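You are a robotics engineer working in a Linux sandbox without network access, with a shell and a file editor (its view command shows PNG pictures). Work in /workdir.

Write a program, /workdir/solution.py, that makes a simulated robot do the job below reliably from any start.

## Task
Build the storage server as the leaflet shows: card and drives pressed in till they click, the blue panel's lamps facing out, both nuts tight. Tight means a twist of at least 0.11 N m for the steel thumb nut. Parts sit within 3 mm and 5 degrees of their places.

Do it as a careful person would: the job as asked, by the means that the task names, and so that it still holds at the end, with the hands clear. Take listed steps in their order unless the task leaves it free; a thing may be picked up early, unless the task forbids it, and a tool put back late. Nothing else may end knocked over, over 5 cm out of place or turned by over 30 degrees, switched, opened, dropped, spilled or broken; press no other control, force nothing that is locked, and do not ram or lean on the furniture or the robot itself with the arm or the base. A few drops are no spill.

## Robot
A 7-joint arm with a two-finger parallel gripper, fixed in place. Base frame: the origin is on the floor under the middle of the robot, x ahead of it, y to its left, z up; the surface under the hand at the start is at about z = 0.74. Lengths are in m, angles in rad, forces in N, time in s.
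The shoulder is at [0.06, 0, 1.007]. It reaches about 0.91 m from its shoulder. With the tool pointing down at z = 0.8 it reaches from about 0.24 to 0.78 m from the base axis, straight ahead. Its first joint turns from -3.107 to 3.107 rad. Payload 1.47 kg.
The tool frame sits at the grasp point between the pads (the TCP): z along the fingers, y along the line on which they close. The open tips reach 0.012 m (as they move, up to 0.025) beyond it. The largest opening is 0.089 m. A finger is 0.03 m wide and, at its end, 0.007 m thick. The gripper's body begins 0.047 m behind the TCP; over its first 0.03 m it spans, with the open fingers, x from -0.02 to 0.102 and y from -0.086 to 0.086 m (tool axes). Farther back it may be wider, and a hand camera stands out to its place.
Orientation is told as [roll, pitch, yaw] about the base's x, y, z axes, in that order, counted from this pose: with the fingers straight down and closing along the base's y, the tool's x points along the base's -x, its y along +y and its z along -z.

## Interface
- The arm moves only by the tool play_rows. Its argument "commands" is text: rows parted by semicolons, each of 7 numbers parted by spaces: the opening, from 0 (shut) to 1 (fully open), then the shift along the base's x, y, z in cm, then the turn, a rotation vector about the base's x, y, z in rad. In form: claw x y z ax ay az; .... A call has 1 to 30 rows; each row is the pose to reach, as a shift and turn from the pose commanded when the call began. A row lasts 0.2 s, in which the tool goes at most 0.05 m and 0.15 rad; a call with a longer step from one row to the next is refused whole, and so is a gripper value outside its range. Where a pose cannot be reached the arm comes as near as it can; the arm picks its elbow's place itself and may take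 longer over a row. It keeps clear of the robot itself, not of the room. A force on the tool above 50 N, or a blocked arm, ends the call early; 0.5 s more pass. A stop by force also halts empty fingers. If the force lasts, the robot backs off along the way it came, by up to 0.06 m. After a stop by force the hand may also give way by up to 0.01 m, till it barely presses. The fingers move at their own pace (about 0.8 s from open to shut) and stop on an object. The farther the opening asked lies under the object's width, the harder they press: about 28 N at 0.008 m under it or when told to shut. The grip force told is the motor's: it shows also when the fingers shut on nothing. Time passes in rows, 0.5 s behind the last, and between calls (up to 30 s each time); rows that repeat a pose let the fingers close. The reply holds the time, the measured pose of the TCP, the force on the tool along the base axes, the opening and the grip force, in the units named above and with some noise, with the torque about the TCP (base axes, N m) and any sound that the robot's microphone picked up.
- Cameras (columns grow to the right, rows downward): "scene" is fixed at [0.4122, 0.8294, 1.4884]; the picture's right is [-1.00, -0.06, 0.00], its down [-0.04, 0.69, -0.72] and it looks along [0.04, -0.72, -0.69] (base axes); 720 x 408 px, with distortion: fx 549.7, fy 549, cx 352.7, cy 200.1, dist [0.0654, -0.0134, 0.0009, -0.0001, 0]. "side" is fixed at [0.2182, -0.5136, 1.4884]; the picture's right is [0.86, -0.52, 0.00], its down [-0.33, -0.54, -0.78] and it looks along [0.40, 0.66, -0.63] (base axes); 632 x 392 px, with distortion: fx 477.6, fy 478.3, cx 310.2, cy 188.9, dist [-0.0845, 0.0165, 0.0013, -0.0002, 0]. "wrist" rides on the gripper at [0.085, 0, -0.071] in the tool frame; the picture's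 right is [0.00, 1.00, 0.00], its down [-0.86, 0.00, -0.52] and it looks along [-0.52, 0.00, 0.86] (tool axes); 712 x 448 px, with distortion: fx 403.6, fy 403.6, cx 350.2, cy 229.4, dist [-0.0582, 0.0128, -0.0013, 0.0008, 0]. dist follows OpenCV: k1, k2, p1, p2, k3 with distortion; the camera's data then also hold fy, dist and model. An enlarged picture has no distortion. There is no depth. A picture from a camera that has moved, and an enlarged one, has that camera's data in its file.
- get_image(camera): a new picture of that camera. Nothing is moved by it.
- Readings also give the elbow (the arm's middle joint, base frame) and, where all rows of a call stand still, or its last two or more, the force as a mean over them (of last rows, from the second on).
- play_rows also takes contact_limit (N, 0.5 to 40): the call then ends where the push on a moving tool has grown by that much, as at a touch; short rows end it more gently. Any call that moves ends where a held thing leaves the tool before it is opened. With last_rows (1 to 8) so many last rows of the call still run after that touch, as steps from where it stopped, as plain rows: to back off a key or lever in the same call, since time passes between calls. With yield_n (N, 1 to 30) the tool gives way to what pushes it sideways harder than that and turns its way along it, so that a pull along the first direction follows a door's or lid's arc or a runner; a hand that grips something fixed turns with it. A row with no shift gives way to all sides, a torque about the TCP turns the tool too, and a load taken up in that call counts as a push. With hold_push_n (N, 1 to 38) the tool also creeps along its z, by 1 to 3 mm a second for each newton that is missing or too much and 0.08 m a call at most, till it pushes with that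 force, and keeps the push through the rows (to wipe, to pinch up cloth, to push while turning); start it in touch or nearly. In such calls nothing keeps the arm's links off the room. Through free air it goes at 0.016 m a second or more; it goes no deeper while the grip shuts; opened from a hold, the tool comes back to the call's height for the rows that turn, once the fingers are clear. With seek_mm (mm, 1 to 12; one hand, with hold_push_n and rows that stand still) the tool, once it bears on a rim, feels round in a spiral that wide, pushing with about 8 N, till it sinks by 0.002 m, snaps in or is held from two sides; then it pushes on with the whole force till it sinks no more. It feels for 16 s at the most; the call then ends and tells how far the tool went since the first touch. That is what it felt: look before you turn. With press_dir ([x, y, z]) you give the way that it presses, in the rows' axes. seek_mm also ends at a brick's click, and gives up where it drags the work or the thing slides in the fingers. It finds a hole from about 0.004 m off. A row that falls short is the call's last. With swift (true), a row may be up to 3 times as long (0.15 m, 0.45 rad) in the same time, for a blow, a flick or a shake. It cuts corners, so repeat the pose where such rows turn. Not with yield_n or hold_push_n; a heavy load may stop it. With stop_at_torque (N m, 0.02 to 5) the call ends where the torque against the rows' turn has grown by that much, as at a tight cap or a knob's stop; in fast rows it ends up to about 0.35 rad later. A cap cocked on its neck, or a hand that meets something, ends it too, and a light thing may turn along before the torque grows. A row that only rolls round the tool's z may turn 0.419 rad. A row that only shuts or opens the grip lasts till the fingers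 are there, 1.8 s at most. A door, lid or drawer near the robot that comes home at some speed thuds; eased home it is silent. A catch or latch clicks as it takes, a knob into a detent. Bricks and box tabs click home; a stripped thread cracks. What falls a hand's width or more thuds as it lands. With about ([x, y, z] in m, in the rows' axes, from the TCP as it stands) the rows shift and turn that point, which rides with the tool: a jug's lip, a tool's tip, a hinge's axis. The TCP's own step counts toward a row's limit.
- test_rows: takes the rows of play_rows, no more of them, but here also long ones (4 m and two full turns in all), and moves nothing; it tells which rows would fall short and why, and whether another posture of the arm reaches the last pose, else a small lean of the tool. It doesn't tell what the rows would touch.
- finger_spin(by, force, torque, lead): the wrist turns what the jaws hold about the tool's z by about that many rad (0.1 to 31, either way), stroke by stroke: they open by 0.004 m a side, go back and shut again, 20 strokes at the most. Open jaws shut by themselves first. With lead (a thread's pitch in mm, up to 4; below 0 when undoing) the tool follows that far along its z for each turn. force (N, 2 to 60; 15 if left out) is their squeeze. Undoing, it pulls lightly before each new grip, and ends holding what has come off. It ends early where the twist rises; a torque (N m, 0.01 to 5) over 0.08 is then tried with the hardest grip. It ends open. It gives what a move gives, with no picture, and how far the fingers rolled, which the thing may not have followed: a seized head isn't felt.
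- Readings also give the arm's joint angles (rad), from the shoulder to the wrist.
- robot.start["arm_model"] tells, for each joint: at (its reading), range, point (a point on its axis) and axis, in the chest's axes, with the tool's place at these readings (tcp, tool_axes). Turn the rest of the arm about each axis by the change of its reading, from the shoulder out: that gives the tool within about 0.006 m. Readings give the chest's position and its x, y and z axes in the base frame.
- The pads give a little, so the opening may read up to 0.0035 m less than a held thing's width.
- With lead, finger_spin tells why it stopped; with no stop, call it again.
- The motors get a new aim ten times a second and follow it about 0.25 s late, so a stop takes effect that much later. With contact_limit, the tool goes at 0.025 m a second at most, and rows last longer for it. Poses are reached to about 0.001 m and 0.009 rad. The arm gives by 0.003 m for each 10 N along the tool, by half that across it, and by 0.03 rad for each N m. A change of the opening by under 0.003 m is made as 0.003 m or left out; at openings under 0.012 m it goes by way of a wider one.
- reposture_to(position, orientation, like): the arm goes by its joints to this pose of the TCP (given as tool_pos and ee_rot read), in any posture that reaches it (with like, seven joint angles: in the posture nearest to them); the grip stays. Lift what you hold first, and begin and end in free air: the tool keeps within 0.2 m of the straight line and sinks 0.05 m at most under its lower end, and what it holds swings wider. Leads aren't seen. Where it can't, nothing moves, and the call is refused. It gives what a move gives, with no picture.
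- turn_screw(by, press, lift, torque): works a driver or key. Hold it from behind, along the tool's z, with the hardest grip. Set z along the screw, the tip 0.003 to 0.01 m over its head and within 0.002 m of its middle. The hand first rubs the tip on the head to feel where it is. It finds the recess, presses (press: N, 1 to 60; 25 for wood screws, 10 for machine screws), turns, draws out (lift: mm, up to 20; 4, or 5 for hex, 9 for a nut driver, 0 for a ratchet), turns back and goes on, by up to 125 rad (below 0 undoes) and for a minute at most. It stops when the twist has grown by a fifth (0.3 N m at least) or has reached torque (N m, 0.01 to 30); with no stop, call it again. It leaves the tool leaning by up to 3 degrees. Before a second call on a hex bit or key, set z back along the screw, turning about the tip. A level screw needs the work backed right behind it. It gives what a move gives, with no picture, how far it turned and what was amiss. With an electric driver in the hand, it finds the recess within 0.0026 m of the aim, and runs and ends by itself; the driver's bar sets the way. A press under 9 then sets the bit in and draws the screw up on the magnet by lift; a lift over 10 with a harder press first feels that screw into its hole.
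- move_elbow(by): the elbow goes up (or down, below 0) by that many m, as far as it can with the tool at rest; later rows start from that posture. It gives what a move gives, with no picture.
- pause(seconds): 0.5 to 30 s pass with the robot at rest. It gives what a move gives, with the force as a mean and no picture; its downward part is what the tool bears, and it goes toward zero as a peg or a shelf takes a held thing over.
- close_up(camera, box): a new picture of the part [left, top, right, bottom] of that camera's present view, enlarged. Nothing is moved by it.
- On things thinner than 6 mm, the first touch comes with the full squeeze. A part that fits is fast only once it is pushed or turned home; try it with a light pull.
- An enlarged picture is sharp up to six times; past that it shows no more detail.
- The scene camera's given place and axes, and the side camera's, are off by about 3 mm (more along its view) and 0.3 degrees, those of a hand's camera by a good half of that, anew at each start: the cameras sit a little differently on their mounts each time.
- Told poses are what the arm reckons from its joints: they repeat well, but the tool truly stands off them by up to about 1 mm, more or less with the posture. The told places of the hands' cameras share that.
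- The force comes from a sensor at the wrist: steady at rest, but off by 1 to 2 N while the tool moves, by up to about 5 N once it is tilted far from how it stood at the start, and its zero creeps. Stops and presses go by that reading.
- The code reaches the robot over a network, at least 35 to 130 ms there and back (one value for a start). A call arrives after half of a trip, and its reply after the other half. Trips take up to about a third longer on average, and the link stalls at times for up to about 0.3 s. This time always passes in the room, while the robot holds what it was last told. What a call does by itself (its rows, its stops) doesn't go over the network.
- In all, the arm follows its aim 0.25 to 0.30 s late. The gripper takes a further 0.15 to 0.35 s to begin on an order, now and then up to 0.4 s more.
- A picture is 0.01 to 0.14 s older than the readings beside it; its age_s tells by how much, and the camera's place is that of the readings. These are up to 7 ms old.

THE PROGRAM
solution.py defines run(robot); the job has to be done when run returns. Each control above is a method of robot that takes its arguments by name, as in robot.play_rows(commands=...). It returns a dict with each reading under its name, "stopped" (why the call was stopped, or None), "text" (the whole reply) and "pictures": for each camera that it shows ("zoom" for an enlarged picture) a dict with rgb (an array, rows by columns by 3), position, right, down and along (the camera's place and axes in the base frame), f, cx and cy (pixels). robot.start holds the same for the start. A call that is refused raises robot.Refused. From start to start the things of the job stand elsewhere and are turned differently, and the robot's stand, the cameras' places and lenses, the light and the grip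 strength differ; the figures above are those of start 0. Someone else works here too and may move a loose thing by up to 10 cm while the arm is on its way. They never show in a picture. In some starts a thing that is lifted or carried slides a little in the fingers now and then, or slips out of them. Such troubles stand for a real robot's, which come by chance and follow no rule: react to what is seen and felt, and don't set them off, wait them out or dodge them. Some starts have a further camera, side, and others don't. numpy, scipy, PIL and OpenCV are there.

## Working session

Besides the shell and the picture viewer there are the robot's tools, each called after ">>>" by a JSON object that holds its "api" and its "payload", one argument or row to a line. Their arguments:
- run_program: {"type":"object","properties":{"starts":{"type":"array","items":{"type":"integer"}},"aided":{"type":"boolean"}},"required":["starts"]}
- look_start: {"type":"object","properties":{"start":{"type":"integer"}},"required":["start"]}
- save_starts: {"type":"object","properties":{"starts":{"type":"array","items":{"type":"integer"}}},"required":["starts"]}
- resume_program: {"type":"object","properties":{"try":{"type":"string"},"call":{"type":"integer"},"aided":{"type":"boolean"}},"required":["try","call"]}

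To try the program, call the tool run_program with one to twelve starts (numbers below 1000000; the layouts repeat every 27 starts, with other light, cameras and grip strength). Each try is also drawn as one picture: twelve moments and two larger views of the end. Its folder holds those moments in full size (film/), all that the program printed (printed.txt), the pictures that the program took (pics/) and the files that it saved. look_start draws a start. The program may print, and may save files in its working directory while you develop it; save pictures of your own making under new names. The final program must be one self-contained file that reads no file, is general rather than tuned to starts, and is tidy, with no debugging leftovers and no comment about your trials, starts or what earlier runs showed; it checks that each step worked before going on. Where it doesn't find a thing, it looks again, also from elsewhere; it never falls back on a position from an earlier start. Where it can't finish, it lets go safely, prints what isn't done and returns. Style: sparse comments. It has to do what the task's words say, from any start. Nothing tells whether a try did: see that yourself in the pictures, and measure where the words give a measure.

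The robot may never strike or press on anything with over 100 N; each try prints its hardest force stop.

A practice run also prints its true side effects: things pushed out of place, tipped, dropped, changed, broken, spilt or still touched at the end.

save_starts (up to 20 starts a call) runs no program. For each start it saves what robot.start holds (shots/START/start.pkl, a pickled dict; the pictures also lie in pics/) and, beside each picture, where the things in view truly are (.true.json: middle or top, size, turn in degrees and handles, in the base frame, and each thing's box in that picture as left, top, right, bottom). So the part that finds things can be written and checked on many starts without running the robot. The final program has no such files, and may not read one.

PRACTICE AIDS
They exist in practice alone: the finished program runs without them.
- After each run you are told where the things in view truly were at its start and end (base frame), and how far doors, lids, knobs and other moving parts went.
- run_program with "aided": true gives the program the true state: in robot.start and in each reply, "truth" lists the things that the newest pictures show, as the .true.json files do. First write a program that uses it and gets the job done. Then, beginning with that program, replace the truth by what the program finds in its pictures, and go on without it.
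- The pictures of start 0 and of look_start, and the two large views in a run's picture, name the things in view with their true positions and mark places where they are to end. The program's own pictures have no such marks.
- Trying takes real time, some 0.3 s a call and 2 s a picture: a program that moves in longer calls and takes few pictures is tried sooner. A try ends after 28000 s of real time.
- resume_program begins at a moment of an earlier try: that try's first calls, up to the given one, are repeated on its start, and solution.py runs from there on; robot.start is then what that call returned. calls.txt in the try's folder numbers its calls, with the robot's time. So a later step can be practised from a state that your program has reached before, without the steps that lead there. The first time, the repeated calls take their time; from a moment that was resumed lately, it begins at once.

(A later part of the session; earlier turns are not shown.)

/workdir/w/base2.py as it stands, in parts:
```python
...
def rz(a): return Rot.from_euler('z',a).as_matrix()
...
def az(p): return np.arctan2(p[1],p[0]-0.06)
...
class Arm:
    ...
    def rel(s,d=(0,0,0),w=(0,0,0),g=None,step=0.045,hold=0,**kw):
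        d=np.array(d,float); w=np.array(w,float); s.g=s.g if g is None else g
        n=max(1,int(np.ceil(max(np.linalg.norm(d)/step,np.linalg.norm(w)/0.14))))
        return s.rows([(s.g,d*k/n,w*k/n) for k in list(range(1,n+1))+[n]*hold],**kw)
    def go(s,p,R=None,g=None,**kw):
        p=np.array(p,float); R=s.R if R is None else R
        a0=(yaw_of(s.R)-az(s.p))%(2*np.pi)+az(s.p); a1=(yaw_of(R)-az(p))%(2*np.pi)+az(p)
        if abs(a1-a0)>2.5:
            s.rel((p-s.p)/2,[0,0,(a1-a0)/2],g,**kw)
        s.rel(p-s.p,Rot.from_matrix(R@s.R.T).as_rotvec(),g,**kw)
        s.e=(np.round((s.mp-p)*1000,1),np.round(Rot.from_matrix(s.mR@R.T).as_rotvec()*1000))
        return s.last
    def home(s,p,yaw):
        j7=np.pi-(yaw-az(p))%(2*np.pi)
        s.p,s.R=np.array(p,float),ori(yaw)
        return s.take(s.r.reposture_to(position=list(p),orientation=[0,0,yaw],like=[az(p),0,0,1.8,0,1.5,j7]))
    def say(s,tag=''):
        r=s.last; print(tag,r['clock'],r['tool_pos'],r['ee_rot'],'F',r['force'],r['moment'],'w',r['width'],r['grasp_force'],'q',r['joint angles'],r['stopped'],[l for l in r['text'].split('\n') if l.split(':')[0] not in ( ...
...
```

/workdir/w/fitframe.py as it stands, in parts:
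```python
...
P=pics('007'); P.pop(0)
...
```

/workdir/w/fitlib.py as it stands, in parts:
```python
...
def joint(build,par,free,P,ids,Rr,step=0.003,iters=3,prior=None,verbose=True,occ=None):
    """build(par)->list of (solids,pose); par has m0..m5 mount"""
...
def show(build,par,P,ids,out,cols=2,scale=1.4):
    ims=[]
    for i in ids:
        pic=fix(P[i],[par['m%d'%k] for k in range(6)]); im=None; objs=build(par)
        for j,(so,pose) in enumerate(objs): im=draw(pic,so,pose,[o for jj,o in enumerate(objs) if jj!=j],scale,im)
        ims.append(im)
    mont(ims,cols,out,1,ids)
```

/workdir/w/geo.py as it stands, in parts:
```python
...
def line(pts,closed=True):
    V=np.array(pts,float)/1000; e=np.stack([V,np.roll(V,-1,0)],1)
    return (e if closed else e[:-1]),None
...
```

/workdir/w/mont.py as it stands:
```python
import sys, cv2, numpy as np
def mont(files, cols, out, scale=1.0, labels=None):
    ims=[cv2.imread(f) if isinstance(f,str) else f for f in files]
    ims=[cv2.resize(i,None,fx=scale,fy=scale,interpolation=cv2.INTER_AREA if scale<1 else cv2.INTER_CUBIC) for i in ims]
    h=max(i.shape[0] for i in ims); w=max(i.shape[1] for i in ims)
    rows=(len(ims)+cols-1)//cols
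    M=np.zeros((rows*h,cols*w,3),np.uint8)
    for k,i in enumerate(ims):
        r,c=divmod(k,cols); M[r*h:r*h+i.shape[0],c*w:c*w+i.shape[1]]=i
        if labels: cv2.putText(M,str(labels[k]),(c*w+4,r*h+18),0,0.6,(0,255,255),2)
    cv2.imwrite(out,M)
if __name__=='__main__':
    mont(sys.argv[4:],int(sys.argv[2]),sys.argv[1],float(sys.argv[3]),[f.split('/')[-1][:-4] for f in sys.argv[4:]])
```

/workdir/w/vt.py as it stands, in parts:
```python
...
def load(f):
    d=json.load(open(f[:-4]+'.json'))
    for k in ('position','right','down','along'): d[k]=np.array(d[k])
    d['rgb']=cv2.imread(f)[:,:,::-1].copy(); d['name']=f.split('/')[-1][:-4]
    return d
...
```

View /workdir/w/m1.png

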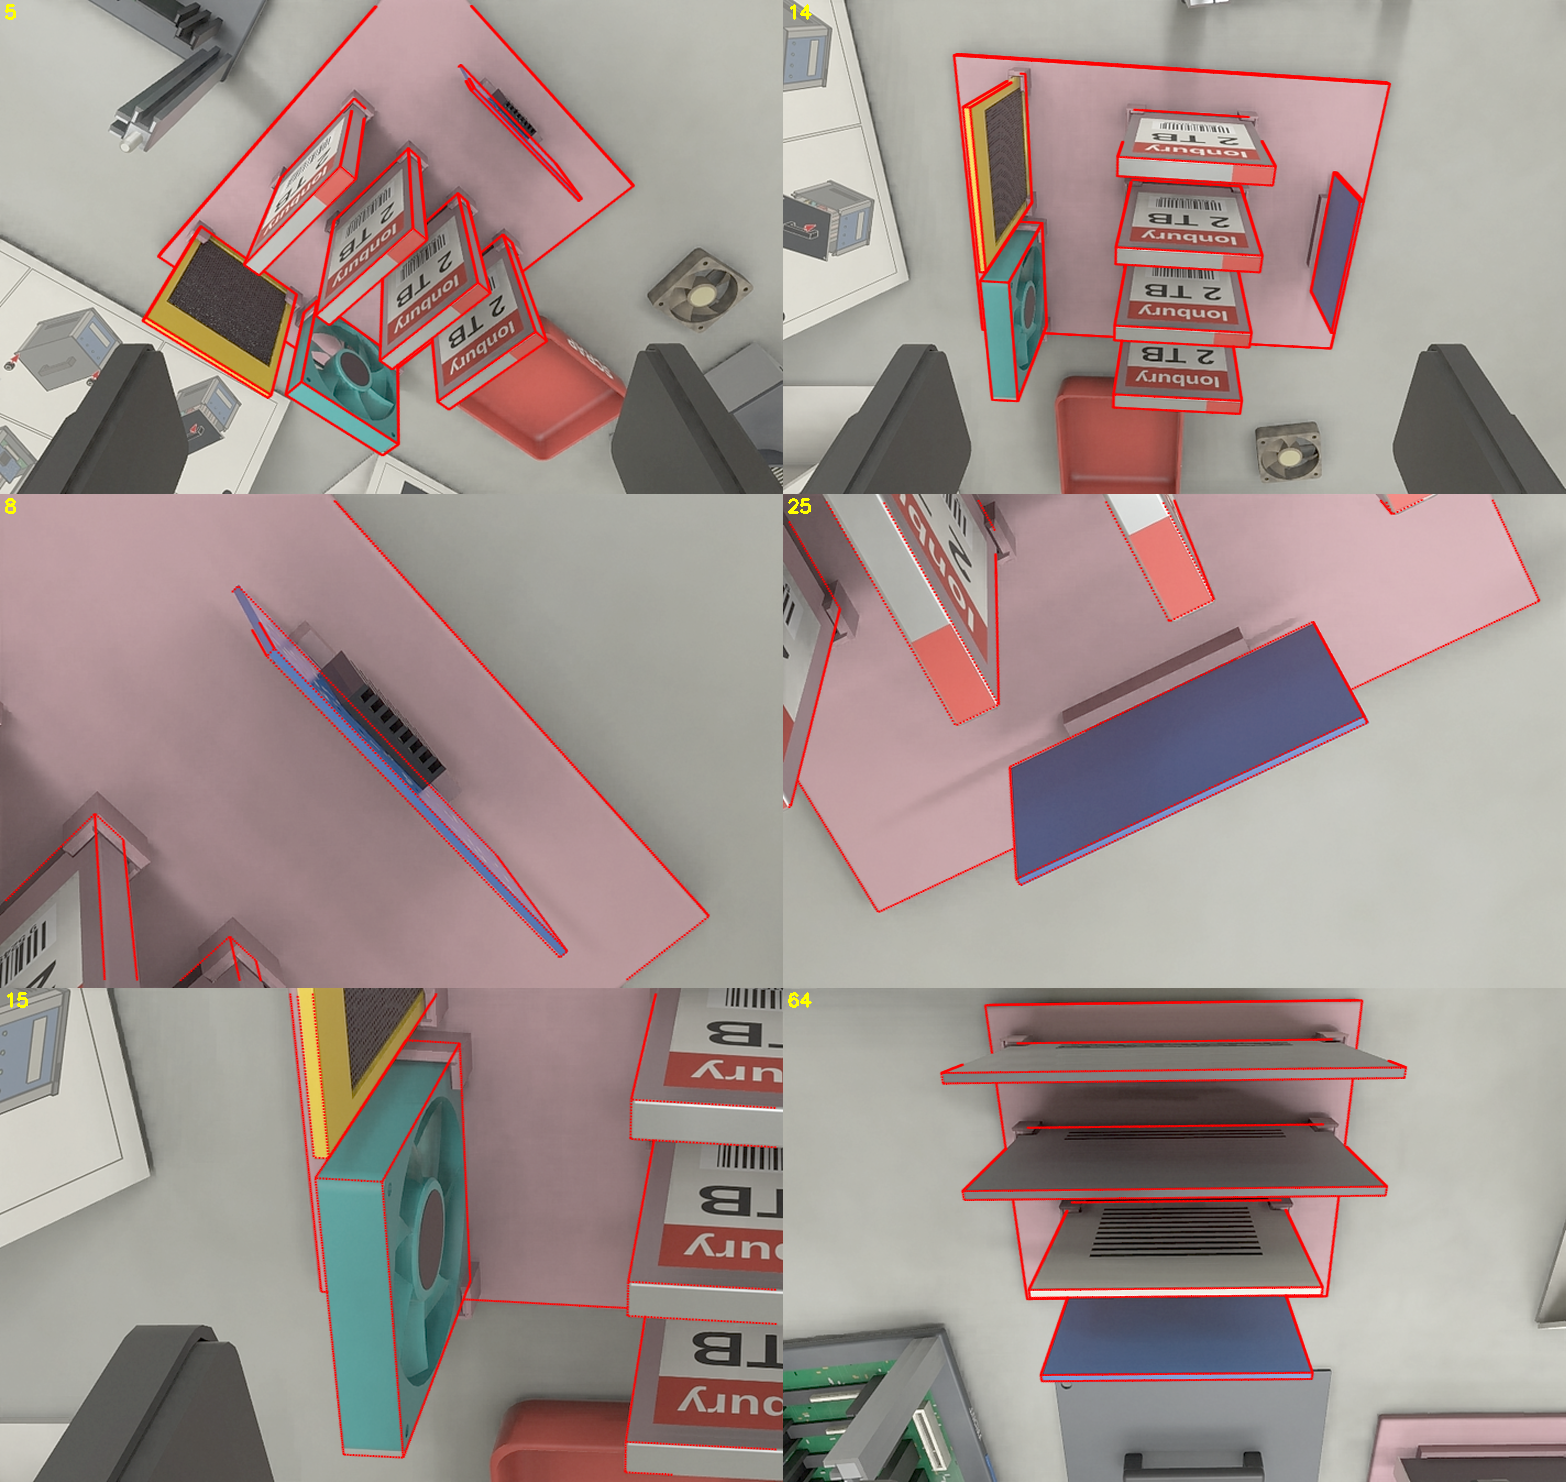

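```bash
cd /workdir/w; cat > ff3.py <<'EOF'
from fitframe import *
par=pickle.load(open('fpar.pkl','rb'))
par.update(bz=12,flz=16,cz=20.5,dz=52,pz=123.5,fz=42,sz=55,kz=22.8)
W=[i for i in P if 'dist' in P[i]]; Z=[i for i in P if i not in W and P[i]['f']<1500]
base=['x','y','yaw']; M=['m%d'%i for i in range(6)]
joint(frame,par,base+M,P,W+Z,2.5,iters=3)
rest=[k for k in par if k not in base+M+['z','bx','by']]
joint(frame,par,base+M+rest,P,Z,3,0.004,iters=5)
show(frame,par,P,Z[:6],'m1.png',2,1.1); pickle.dump(par,open('fpar2.pkl','wb')); print(W,Z,[i for i in P if i not in W+Z])
EOF
time python3 ff3.py
```

```text
n 46325 med 0.6 {'x': 551.71, 'y': 48.82, 'yaw': 6.42, 'm0': -2.33, 'm1': -0.33, 'm2': 2.76, 'm3': -2.4, 'm4': 3.77, 'm5': -5.52}
n 19067 med 0.33 {'x': 552.18, 'y': 48.56, 'yaw': 6.46, 'm0': -2.47, 'm1': 0.65, 'm2': -0.79, 'm3': -0.86, 'm4': 2.58, 'm5': -6.64, 'bz': 12.88, 'px': 60.66, 'py': 78.88, 'core': 5.09, 'pz': 126.0, 'fin': 5.56, 'gr': 1.96, 'c': 1.0, 'h': 2.11, 'stud': 137.65, 'pitch': 24.27, 'fl': 4.81, 'flz': 16.44, 'cw': 1.34, 'cy0': -34.22, 'cy1': 2.01, 'cz': 21.31, 'dy': -6.04, 'dl': 35.79, 'dw': 5.13, 'wall': 3.07, 'dz': 53.21, 'dd': 5.07, 'gc': 0.96, 'gh': 2.14, 'fy': 47.58, 'fw': 7.99, 'fx': 40.85, 'fd': 5.05, 'fz': 43.13, 'sy': 66.76, 'sw': 1.89, 'sx': 40.87, 'sd': 5.07, 'sz': 58.35, 'ky': -60.69, 'kx0': -23.41, 'kx1': 23.5, 'kw': 4.13, 'kz': 23.19, 'ki': 1.98, 'kj': 1.85, 'pcx': 53.52, 'pc0': -67.39, 'pc1': 43.55}
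[7, 18, 28, 30, 41, 44, 54] [8, 9, 10, 11, 19, 20, 21, 22, 31, 32, 33, 34, 45, 46, 47, 48, 55, 56, 57, 58] [12, 13, 14, 15, 23, 24, 25, 26, 35, 36, 37, 38, 49, 50, 51, 52, 59, 60, 61, 62]
real	0m17.609s
user	0m17.696s
sys	0m0.961s
```

View /workdir/w/m1.png

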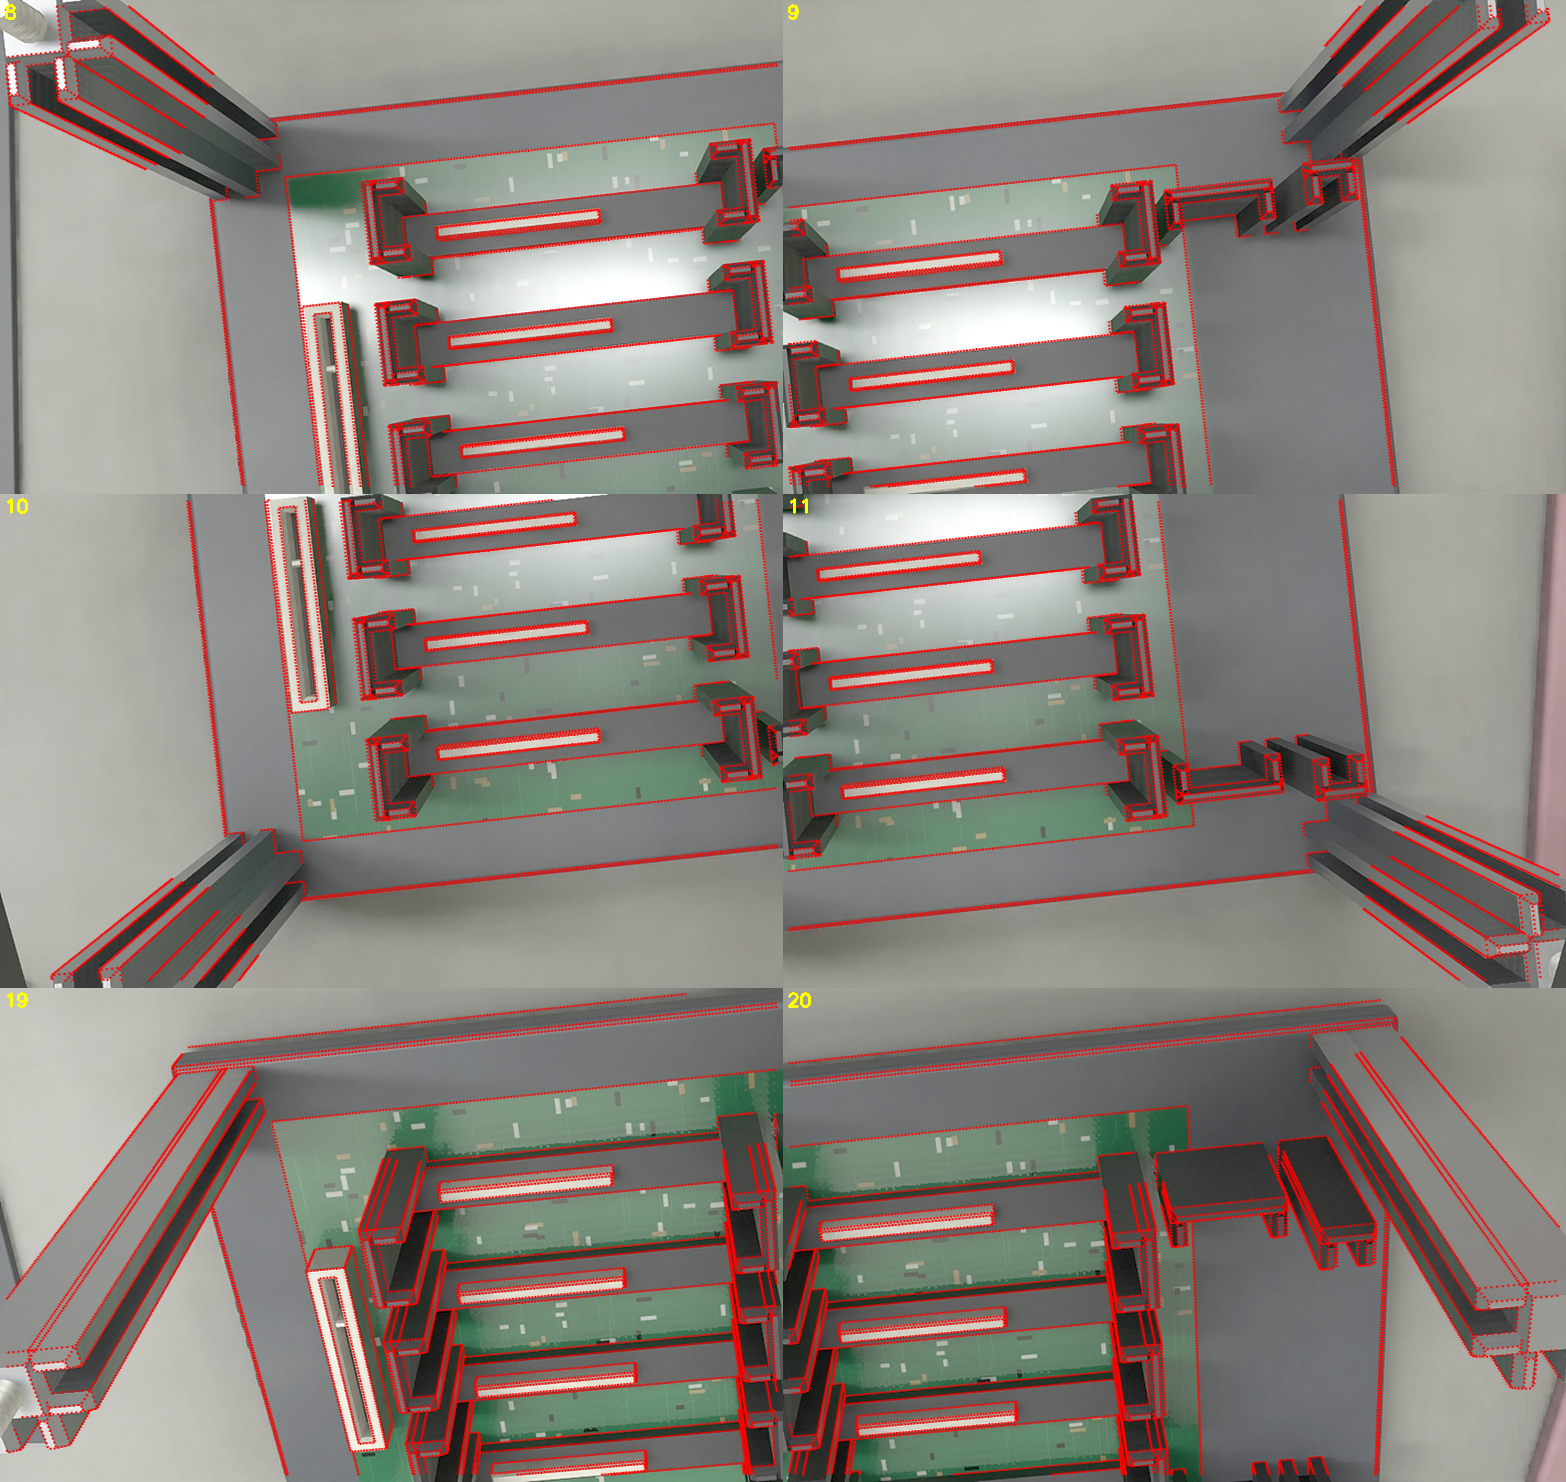

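```bash
cd /workdir/w; cat > ff4.py <<'EOF'
from fitframe import *
par=pickle.load(open('fpar2.pkl','rb'))
W=[i for i in P if 'dist' in P[i]]; Z=[i for i in P if i not in W and P[i]['f']<1500]
base=['x','y','yaw']; M=['m%d'%i for i in range(6)]
s=60/par['px']
for k in par:
    if k not in base+M+['z','bx','by']: par[k]*=s
par.update(px=60,py=78,m2=2.5)
rest=[k for k in par if k not in base+M+['z','px','py']]
joint(frame,par,base+M+['z'],P,W+Z,3,iters=4)
joint(frame,par,base+M+rest+['z'],P,Z+W,2.5,0.004,iters=5)
pickle.dump(par,open('fpar3.pkl','wb'))
EOF
time python3 ff4.py
```

```text
n 46892 med 0.52 {'x': 551.79, 'y': 48.87, 'yaw': 6.47, 'm0': -2.23, 'm1': 0.12, 'm2': 2.45, 'm3': -1.39, 'm4': 3.08, 'm5': -7.12, 'z': 739.95}
n 36429 med 0.45 {'x': 551.84, 'y': 48.89, 'yaw': 6.58, 'm0': -2.44, 'm1': 0.52, 'm2': 2.19, 'm3': -0.18, 'm4': 3.86, 'm5': -8.42, 'bx': 66.78, 'by': 84.71, 'bz': 10.35, 'core': 5.01, 'pz': 123.11, 'fin': 5.48, 'gr': 1.92, 'c': 0.97, 'h': 2.17, 'stud': 134.14, 'pitch': 24.06, 'fl': 4.74, 'flz': 14.09, 'cw': 1.32, 'cy0': -33.96, 'cy1': 1.91, 'cz': 19.01, 'dy': -5.96, 'dl': 35.45, 'dw': 5.09, 'wall': 3.04, 'dz': 50.77, 'dd': 5.05, 'gc': 0.95, 'gh': 2.11, 'fy': 47.12, 'fw': 7.89, 'fx': 40.5, 'fd': 4.99, 'fz': 40.71, 'sy': 66.11, 'sw': 1.86, 'sx': 40.51, 'sd': 5.01, 'sz': 55.87, 'ky': -60.16, 'kx0': -23.02, 'kx1': 23.29, 'kw': 4.15, 'kz': 20.79, 'ki': 1.97, 'kj': 1.73, 'pcx': 53.11, 'pc0': -66.81, 'pc1': 43.17, 'z': 741.93}
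real	0m21.048s
user	0m21.757s
sys	0m1.124s
```

```bash
cd /workdir; python3 -c "
import cv2,numpy as np,json
a=[cv2.imread(f'runs/{r}_start6/pics/000_wrist.png',0).astype(np.float32) for r in ('007','008','009','010')]
for b in a[1:]: print(cv2.phaseCorrelate(a[0],b),np.abs(a[0]-b).mean())
for r in ('007','010'): print(open(f'runs/{r}_start6/pics/000_wrist.json').read())
"; tail -22 runs/007_start6/solution.py; grep -n look runs/007_start6/printed.txt | head -20
```

```text
((5.684341886080802e-14, -5.684341886080802e-14), 1.0000000000010423) 0.0
((5.684341886080802e-14, -5.684341886080802e-14), 1.0000000000010423) 0.0
((5.684341886080802e-14, -5.684341886080802e-14), 1.0000000000010423) 0.0
{"position": [0.3062, 0.0205, 1.1395], "right": [-0.0012, 1.0, 0.0009], "down": [0.8557, 0.0005, 0.5176], "along": [0.5176, 0.0014, -0.8557], "f": 403.6, "cx": 350.2, "cy": 229.4, "fy": 403.6, "dist": [-0.0582, 0.0128, -0.0013, 0.0008, 0], "model": "radial", "age_s": 0.043}
{"position": [0.3062, 0.0205, 1.1395], "right": [-0.0012, 1.0, 0.0009], "down": [0.8557, 0.0005, 0.5176], "along": [0.5176, 0.0014, -0.8557], "f": 403.6, "cx": 350.2, "cy": 229.4, "fy": 403.6, "dist": [-0.0582, 0.0128, -0.0013, 0.0008, 0], "model": "radial", "age_s": 0.043}
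    R=ori(yaw,pitch); p=np.array(P)-R@LOOK*dist-R@CAM
    r=a.go(p,R,hold=1,**kw)
    g=robot.get_image(camera='wrist'); pic=g['pictures']['wrist']
    print('look',np.round(p,3),r['tool_pos'],r['ee_rot'],r['joint angles'],r["joints allow a turn about the tool's z of"] if "joints allow a turn about the tool's z of" in r else '')
    for Q,z in zoom:
        u,v=proj(pic,Q); w,h=356/z,224/z
        u=np.clip(u,w,712-w); v=np.clip(v,h,448-h)
        robot.close_up(camera='wrist',box=[int(u-w),int(v-h),int(u+w),int(v+h)])
    return g
def err(a,r):
    p,R=pose_of(r); return np.round((p-a.p)*1000,1),np.round(Rot.from_matrix(R@a.R.T).as_rotvec()*1000,0)
def run(robot):
    a=Arm(robot)
    F=np.array([0.551,0.048,0.77])
    r=a.go([0.55,0.048,1.0],ori(0,0)); print(err(a,r))
    for c in ['1 30 0 0 0 0 0','1 0 0 0 0 0 2.0','1 0 0 0 0 0 -2.0', '1 25 0 -15 0 0 0']:
        print(robot.test_rows(commands=c))
    fr=rz(np.radians(6))
    Z=[(F+fr@[x,y,0],3.2) for x in (-0.032,0.032) for y in (-0.04,0.04)]
    T=[(F+fr@[x,y,0.09],6) for x in (-0.06,0.06) for y in (-0.08,0.08)]
    for yaw,pitch,d,z in [(0,0.54,0.3,Z+T),(0,0,0.3,Z+T),(0.8,0.0,0.3,[]),(1.57,0,0.3,Z+T),(0,0,0.3,[]),(-1.57,0,0.3,Z+T),(-2.6,0,0.3,Z+T)]:
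        look(a,robot,F,d,yaw,pitch,z); print(err(a,a.last),a.last['stopped'], a.last['text'][:100].replace('\n','|'))
6:look [0.587 0.048 0.965] [0.5873, 0.0473, 0.9651] [0.002, 0.541, -0.004] [2.759, -0.984, -2.082, 0.89, -0.593, 2.101, -2.71] [5.934, -0.349]
8:look [0.481 0.048 0.956] [0.4808, 0.0476, 0.9558] [-0.003, 0.0, -0.003] [1.588, -0.637, -1.264, 2.185, -0.642, 1.25, -2.512] [5.934, -0.873]
10:look [ 0.502 -0.002  0.956] [0.503, -0.0026, 0.9561] [0.0, -0.004, 0.797] [1.894, -1.443, -1.121, 2.042, -1.237, 1.901, -3.06] [6.283, 0.0]
12:look [ 0.551 -0.022  0.956] [0.5063, -0.0042, 0.9562] [0.002, -0.002, 0.862] [2.124, -1.792, -0.888, 2.009, -1.487, 2.278, -3.061] [6.109, 0.0]
14:look [0.481 0.048 0.956] [0.4367, 0.0653, 0.9557] [-0.002, -0.002, -0.707] [2.04, -1.648, -0.979, 2.225, -1.248, 2.082, -1.25] [5.061, -1.92]
16:look [0.551 0.118 0.956] [0.5063, 0.1354, 0.9562] [0.006, 0.002, -2.281] [2.239, -1.4, -1.162, 1.962, -1.25, 1.871, 0.281] [4.363, -3.316]
18:look [0.611 0.084 0.956] [0.566, 0.1015, 0.9555] [0.003, -0.004, 2.974] [2.246, -1.29, -1.278, 1.768, -1.229, 1.796, 1.119] [2.443, -4.189]
```

```bash
cd /workdir; cat > w/exp1.py <<'EOF'
def Tf(x,y,yaw): return np.array([x,y,740.])/1000, np.radians(yaw)
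def at(T,x,y,z): return T[0]+rz(T[1])@np.array([x,y,z])/1000
A=Tf(618.87,270.45,-93.46); B=Tf(718.37,-163.18,-89.86); F=Tf(551.8,48.8,6.25)
TIP=25
def G(w): return float(np.clip(w/89,0,1))
def far(yaw,p): return abs((yaw-az(p))%(2*np.pi)-np.pi)
def travel(a,p,yaw,z=1.02):
    a.go([*a.p[:2],z]); a.home([*p[:2],z],yaw)
def place(a,robot,name,src,sx,sy,h,th,turn,dx,dy,seat,mouth,depth=12,press=6,off=0,side=None):
    c=[(max(far(src[1]+turn+k,at(src,sx,sy,0)),far(F[1]+turn+k,at(F,dx,dy,0))),k) for k in (0,np.pi)]; k=min(c)[1] if side is None else side
    p=at(src,sx,sy,8+h-depth+TIP)+rz(src[1]+turn)@[off/1000,0,0]
    a.g=G(th+14); travel(a,p,src[1]+turn+k); a.go(p+[0,0,0.03]); a.go(p,hold=1,contact_limit=8); a.say(name+' at')
    a.rel(g=0,hold=2); a.say('grip')
    a.rel([0,0,0.03],step=0.015); a.say('lift')
    F2=F[1]+turn+k
    q=at(F,dx,dy,mouth+4+h-depth+TIP)+rz(F[1]+turn)@[off/1000,0,0]
    travel(a,q,F2,max(1.0,0.74+(150+h-depth+TIP)/1000)); a.go(q,hold=2); a.say('hover'); print(a.e)
    robot.get_image(camera='wrist')
    a.rel([0,0,-(mouth+4-seat+4)/1000],step=0.005,contact_limit=5); a.say('down'); print('  bottom z',a.mp[2]*1000-740-TIP+depth-h)
    a.rel(hold=3); a.say('rest')
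    if press>6:
        for i in range(3):
            a.rel([0,0,-0.004],step=0.001,contact_limit=8,hold=2); a.say('press'); print('  bottom z',a.mp[2]*1000-740-TIP+depth-h)
            if 'click' in a.last['text']: break
    robot.get_image(camera='wrist')
    a.rel(g=G(max(th+5,12.5)),hold=2); a.say('open'); a.rel([0,0,0.04],step=0.02); a.say('up')
def run(robot):
    a=Arm(robot); a.home([0.5,0.05,1.05],np.pi/2)
    place(a,robot,'fan',A,-47.1,88,80,15,0,0,47,12,42,14)
    place(a,robot,'screen',A,47,88,96,3,0,0,66,12,57)
    place(a,robot,'card',A,0,-103.5,58,1.6,0,0,-60,14,22.5,10,press=20)
    for i,x in enumerate((66,22,-22,-66)):
        place(a,robot,'drive',A,x,-12.1,100,9.5,np.pi/2,36-24*i,-6,16,52,14,press=20)
    robot.get_image(camera='wrist'); robot.get_image(camera='scene')
EOF
cat w/base2.py w/exp1.py > solution.py
```

```text
(no output)
```

>>> {"api": "run_program", "payload": {
  "starts": [6]
}}

```text
start 6: the program crashed; ended at 7 s after 3 calls; force stops 0; side effects: none; picture: runs/011_start6/film.png
truly, at the start (base frame, m): server frame middle [0.551, 0.048, 0.807], turned 6.0 degrees; server fan middle [0.71, 0.311, 0.788], turned -94.0 degrees; dust screen middle [0.704, 0.217, 0.796], turned -94.0 degrees; drive comb middle [0.343, 0.107, 0.748], turned 33.0 degrees; front panel middle [0.662, -0.165, 0.803], turned -90.0 degrees; vented panel middle [0.699, -0.165, 0.803], turned -90.0 degrees; side panel middle [0.736, -0.165, 0.803], turned -90.0 degrees; side panel middle [0.773, -0.165, 0.803], turned -90.0 degrees; server lid middle [0.526, -0.174, 0.754], turned 0.0 degrees; hard drive middle [0.611, 0.336, 0.798], turned -94.0 degrees; hard drive middle [0.608, 0.292, 0.798], turned -94.0 degrees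; hard drive middle [0.606, 0.248, 0.798], turned -94.0 degrees; hard drive middle [0.603, 0.204, 0.798], turned -94.0 degrees; controller card middle [0.513, 0.276, 0.777], turned -94.0 degrees; steel thumb nut middle [0.415, 0.0, 0.747], turned -131.0 degrees; steel thumb nut middle [0.418, -0.141, 0.747], turned 0.0 degrees
truly, at the end (base frame, m): server frame middle [0.551, 0.048, 0.807], turned 6.0 degrees; server fan middle [0.71, 0.311, 0.788], turned -94.0 degrees; dust screen middle [0.704, 0.217, 0.796], turned -94.0 degrees; drive comb middle [0.343, 0.107, 0.748], turned 33.0 degrees; front panel middle [0.662, -0.165, 0.803], turned -90.0 degrees; vented panel middle [0.699, -0.165, 0.803], turned -90.0 degrees; side panel middle [0.736, -0.165, 0.803], turned -90.0 degrees; side panel middle [0.773, -0.165, 0.803], turned -90.0 degrees; server lid middle [0.526, -0.174, 0.754], turned 0.0 degrees; hard drive middle [0.611, 0.336, 0.798], turned -94.0 degrees; hard drive middle [0.608, 0.292, 0.798], turned -94.0 degrees; hard drive middle [0.606, 0.248, 0.798], turned -94.0 degrees; hard drive middle [0.603, 0.204, 0.798], turned -94.0 degrees; controller card middle [0.513, 0.276, 0.777], turned -94.0 degrees; steel thumb nut middle [0.415, 0.0, 0.747], turned -131.0 degrees; steel thumb nut middle [0.418, -0.141, 0.747], turned 0.0 degrees
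Traceback (most recent call last):
  File "solution.py", line 90, in run
    place(a,robot,'fan',A,-47.1,88,80,15,0,0,47,12,42,14)
    ~~~~~^^^^^^^^^^^^^^^^^^^^^^^^^^^^^^^^^^^^^^^^^^^^^^^^
  File "solution.py", line 73, in place
    a.g=G(th+14); travel(a,p,src[1]+turn+k); a.go(p+[0,0,0.03]); a.go(p,hold=1,contact_limit=8); a.say(name+' at')
                  ~~~~~~^^^^^^^^^^^^^^^^^^^
  File "solution.py", line 69, in travel
    a.go([*a.p[:2],z]); a.home([*p[:2],z],yaw)
                        ~~~~~~^^^^^^^^^^^^^^^^
  File "solution.py", line 48, in home
    return s.take(s.r.reposture_to(position=list(p),orientation=[0,0,yaw],like=[az(p),0,0,1.8,0,1.5,j7]))
                  ~~~~~~~~~~~~~~~~^^^^^^^^^^^^^^^^^^^^^^^^^^^^^^^^^^^^^^^^^^^^^^^^^^^^^^^^^^^^^^^^^^^^^^
Refused: it found no way there; nothing moved
```

```bash
cd /workdir; cat > w/lay.py <<'EOF'
import json,glob,pickle,numpy as np
def rz(a): c,s=np.cos(a),np.sin(a); return np.array([[c,-s],[s,c]])
def things(s):
    out=[]
    for f in sorted(glob.glob(f'/workdir/shots/{s}/pics/*.true.json')):
        d=json.load(open(f)); d=d if isinstance(d,list) else d['things']
        for t in d:
            if not any(t['name']==o['name'] and np.allclose(t['centre'],o['centre'],atol=0.004) for o in out): out.append(t)
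    return out
def rmax(z): return 0.076+np.sqrt(0.645**2-(z+0.247-1.007)**2)
def rad(p): return np.hypot(p[0]-0.06,p[1])
if __name__=='__main__':
  for s in range(27):
    T=things(s); g=lambda n:[t for t in T if t['name']==n]
    o='%2d'%s
    for n,lab in (('server fan','fan'),('dust screen','scr'),('hard drive','drv'),('front panel','fr'),('vented panel','ve'),('side panel','side'),('server lid','lid'),('drive comb','comb'),('steel thumb nut','nut')):
        v=[(rad(t['centre'])-rmax(t['foot_top_z'][1]+0.013))*1000 for t in g(n)]
        v=sorted(v)[::-1][:2 if lab=='side' else 1]
        o+=' %s %s'%(lab,','.join('%4d'%x if x>-15 else '   .' for x in v))
    F=g('server frame')
    if F:
        F=F[0]; c=np.array(F['centre'][:2]); R=rz(np.radians(F['yaw']))
        pan=max(rad(c+R@p) for p in ((0,.078),(0,-.078),(.06,0),(-.06,0)))-rmax(0.992)
        nut=max(rad(c+R@p) for p in ((.06,.078),(-.06,-.078)))-rmax(0.91)
        o+=' | F %.3f %.3f %4d az %4d pan %4d nut %4d'%(*c,F['yaw'],np.degrees(np.arctan2(c[1],c[0]-.06)),pan*1000,nut*1000)
    print(o)
EOF
python3 w/lay.py; python3 -c "
import pickle; d=pickle.load(open('shots/6/start.pkl','rb')); print(d['arm_model']); print(d.keys())"
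```

```text
 0 fan   60 scr   20 drv  -11 fr    . ve    . side   -1,   . lid    . comb    . nut    . | F 0.692 0.154    0 az   13 pan   31 nut   26
 1 fan   72 scr   32 drv    0 fr    . ve    . side    .,   . lid    . comb    . nut    . | F 0.668 0.099  -99 az    9 pan   12 nut  -27
 2 fan   47 scr   -5 drv  -11 fr    . ve    . side    0,   . lid    . comb    . nut   13 | F 0.605 0.212  -96 az   21 pan  -22 nut  -70
 3 fan    3 scr    . drv    . fr    . ve    . side   57,  20 lid    . comb    . nut    . | F 0.685 0.091  177 az    8 pan   12 nut    5
 4 fan   39 scr   -8 drv    . fr    . ve    . side   10,   . lid    . comb    . nut    . | F 0.652 0.127   -1 az   12 pan  -13 nut  -18
 5 fan   26 scr   -4 drv    . fr    . ve    . side   18,   . lid    . comb    . nut    . | F 0.665 0.024 -100 az    2 pan    4 nut  -30
 6 fan    4 scr    . drv    . fr    . ve    . side   20,   . lid    . comb    . nut    . | F 0.551 0.048    6 az    5 pan -124 nut -145
 7 fan   34 scr    0 drv    . fr    . ve   -9 side   61,  26 lid    . comb    . nut    . | F 0.667 0.038  -76 az    3 pan    7 nut   -6
 8 fan   18 scr    . drv    . fr    . ve    . side   -9,   . lid    . comb    . nut    . | F 0.651 0.166  -87 az   15 pan   12 nut  -22
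 9 fan    . scr    . drv    . fr    . ve    . side   20,   . lid    . comb    . nut    . | F 0.669 0.049  -98 az    4 pan    9 nut  -25
10 fan   67 scr   28 drv   -5 fr    . ve    . side   15,   . lid    . comb    . nut    . | F 0.208 -0.564  171 az  -75 pan  -22 nut  -67
11 fan   11 scr  -14 drv    . fr    . ve    . side    4,   . lid    . comb    . nut   -7 | F 0.628 0.126 -100 az   12 pan  -23 nut  -66
12 fan   27 scr   -1 drv    . fr    . ve    . side   51,  17 lid    . comb    . nut    . | F 0.741 0.057   90 az    4 pan   83 nut   55
13 fan   55 scr   16 drv    . fr    . ve    . side   -6,   . lid    . comb    . nut    . | F 0.665 0.135   59 az   12 pan    0 nut  -60
14 fan   67 scr   28 drv   -5 fr    . ve    . side    .,   . lid    . comb    . nut  137 | F 0.664 0.158  -86 az   14 pan   23 nut   -9
15 fan   75 scr   33 drv    5 fr    . ve    . side    .,   . lid    . comb    . nut    . | F 0.598 0.158  -95 az   16 pan  -43 nut  -86
16 fan   40 scr    8 drv    . fr    . ve    . side    0,   . lid    . comb    . nut    . | F 0.598 0.134    1 az   13 pan  -64 nut  -69
17 fan   30 scr    . drv    . fr    . ve    . side    .,   . lid    . comb    . nut    . | F 0.661 0.209   94 az   19 pan   34 nut   -3
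18 fan   52 scr    9 drv  -14 fr    . ve    . side    4,   . lid    . comb    . nut    . | F 0.619 0.157  -83 az   15 pan  -19 nut  -50
19 fan   68 scr   22 drv    3 fr    . ve    . side   -5,   . lid    . comb    . nut    . | F 0.602 0.190 -101 az   19 pan  -34 nut  -85
20 fan   73 scr   38 drv   -1 fr    . ve    . side   15,   . lid    . comb    . nut    . | F 0.209 -0.576  173 az  -75 pan   -9 nut  -52
21 fan   19 scr   -5 drv    . fr    . ve    . side   52,  15 lid    . comb    . nut    . | F 0.705 0.087  -83 az    7 pan   51 nut   27
22 fan   50 scr   14 drv    . fr    . ve    . side   15,   . lid    . comb    . nut    . | F 0.217 -0.586    1 az  -75 pan    4 nut  -31
23 fan   38 scr   -2 drv    . fr    . ve    . side    .,   . lid    . comb    . nut    . | F 0.688 0.137   -3 az   12 pan   22 nut   20
24 fan   59 scr   25 drv    . fr    . ve    . side   31,  -5 lid    . comb    . nut    . | F 0.709 0.093   -2 az    8 pan   36 nut   28
25 fan   59 scr   19 drv  -11 fr    . ve    . side   15,   . lid    . comb    . nut    . | F 0.214 -0.595  180 az  -75 pan   12 nut  -23
26 fan   60 scr    7 drv    2 fr    . ve    . side    3,   . lid    . comb    . nut    . | F 0.245 -0.628   86 az  -73 pan   33 nut   36
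{'at': [1.27479, -0.85486, -0.78086, 2.17608, -0.56112, 1.63729, -2.4864], 'range': [[-3.05433, 3.05433], [-2.02458, 2.05949], [-3.05433, 3.05433], [-0.05236, 3.15905], [-3.05433, 3.05433], [-1.65806, 3.10669], [-3.05433, 3.05433]], 'point': [[0.06, 0.0, 0.0], [0.06, 0.0, 0.0], [-0.0045, -0.2115, 0.1923], [0.038, -0.1988, 0.2204], [0.3305, -0.0258, 0.309], [0.3305, -0.0258, 0.309], [0.3908, 0.0206, 0.212]], 'axis': [[0.0, 0.0, 1.0], [-0.9565, 0.2917, 0.0], [-0.2201, -0.7217, 0.6563], [-0.5447, 0.6491, 0.5311], [0.7907, 0.6084, 0.0674], [-0.6098, 0.7925, 0.0002], [0.0007, 0.0007, -1.0]], 'slides': [False, False, False, False, False, False, False], 'tcp': [0.3909, 0.0207, 0.0622], 'tool_axes': [[-1.0, -0.0006, -0.0007], [-0.0006, 1.0, 0.0007], [0.0007, 0.0007, -1.0]]}
dict_keys(['stopped', 'text', 'clock', 'tool_pos', 'ee_rot', 'force', 'moment', 'width', 'grasp_force', 'joint angles', 'elbow', 'chest position', 'chest axes', 'pictures', 'arm_model'])
```

```bash
cd /workdir/w; cat > plan.py <<'EOF'
from lay import *
import cv2
from mont import mont
def scene(s):
    T=things(s); g=lambda n:[t for t in T if t['name']==n]; O=[]
    P=lambda t:(np.array(t['centre'][:2]),np.radians(t['yaw']))
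    f=g('server fan')[0]; c,y=P(f); O.append(('A',c-rz(y)@[-.047,.088],y,(.0945,.127)))
    f=g('front panel')[0]; c,y=P(f); O.append(('B',c-rz(y)@[0,-.0555],y,(.0845,.0725)))
    for t in T: O.append((t['name'],*P(t),(t['size'][0]/2,t['size'][1]/2)))
    return O
if __name__=='__main__':
  ims=[]
  for s in range(27):
    O=scene(s); side=s in (10,20,22,25,26); Q=rz(np.pi/2 if side else 0)
    im=np.full((330,440,3),255,np.uint8); px=lambda p:(int(220-(Q@p)[1]*480+50),int(330-((Q@p)[0]-0.27)*480))
    cv2.circle(im,px(np.array([.06,0])),int(.716*480),(0,160,0),1); cv2.circle(im,px(np.array([.06,0])),int(.678*480),(200,160,0),1)
    for n,c,y,h in O:
        pts=np.array([px(c+rz(y)@[a*h[0],b*h[1]]) for a,b in ((-1,-1),(1,-1),(1,1),(-1,1))])
        col={'A':(200,100,255),'B':(200,100,255),'drive comb':(0,0,255),'steel thumb nut':(255,0,0),'server lid':(120,120,120)}.get(n,(0,0,0))
        cv2.polylines(im,[pts],True,col,2 if 'nut' in n else 1)
        if 'frame' in n: cv2.line(im,px(c),px(c+rz(y)@[0,-.08]),col)
    cv2.putText(im,str(s),(5,320),0,0.8,(0,0,0),2); ims.append(im)
  ims.append(ims[0]*0); cv2.imwrite('m1.png',np.vstack([np.hstack(ims[i:i+4]) for i in range(0,16,4)])); cv2.imwrite('m2.png',np.vstack([np.hstack(ims[i:i+4]) for i in range(16,28,4)]))
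EOF
python3 plan.py
```

```text
(no output)
```

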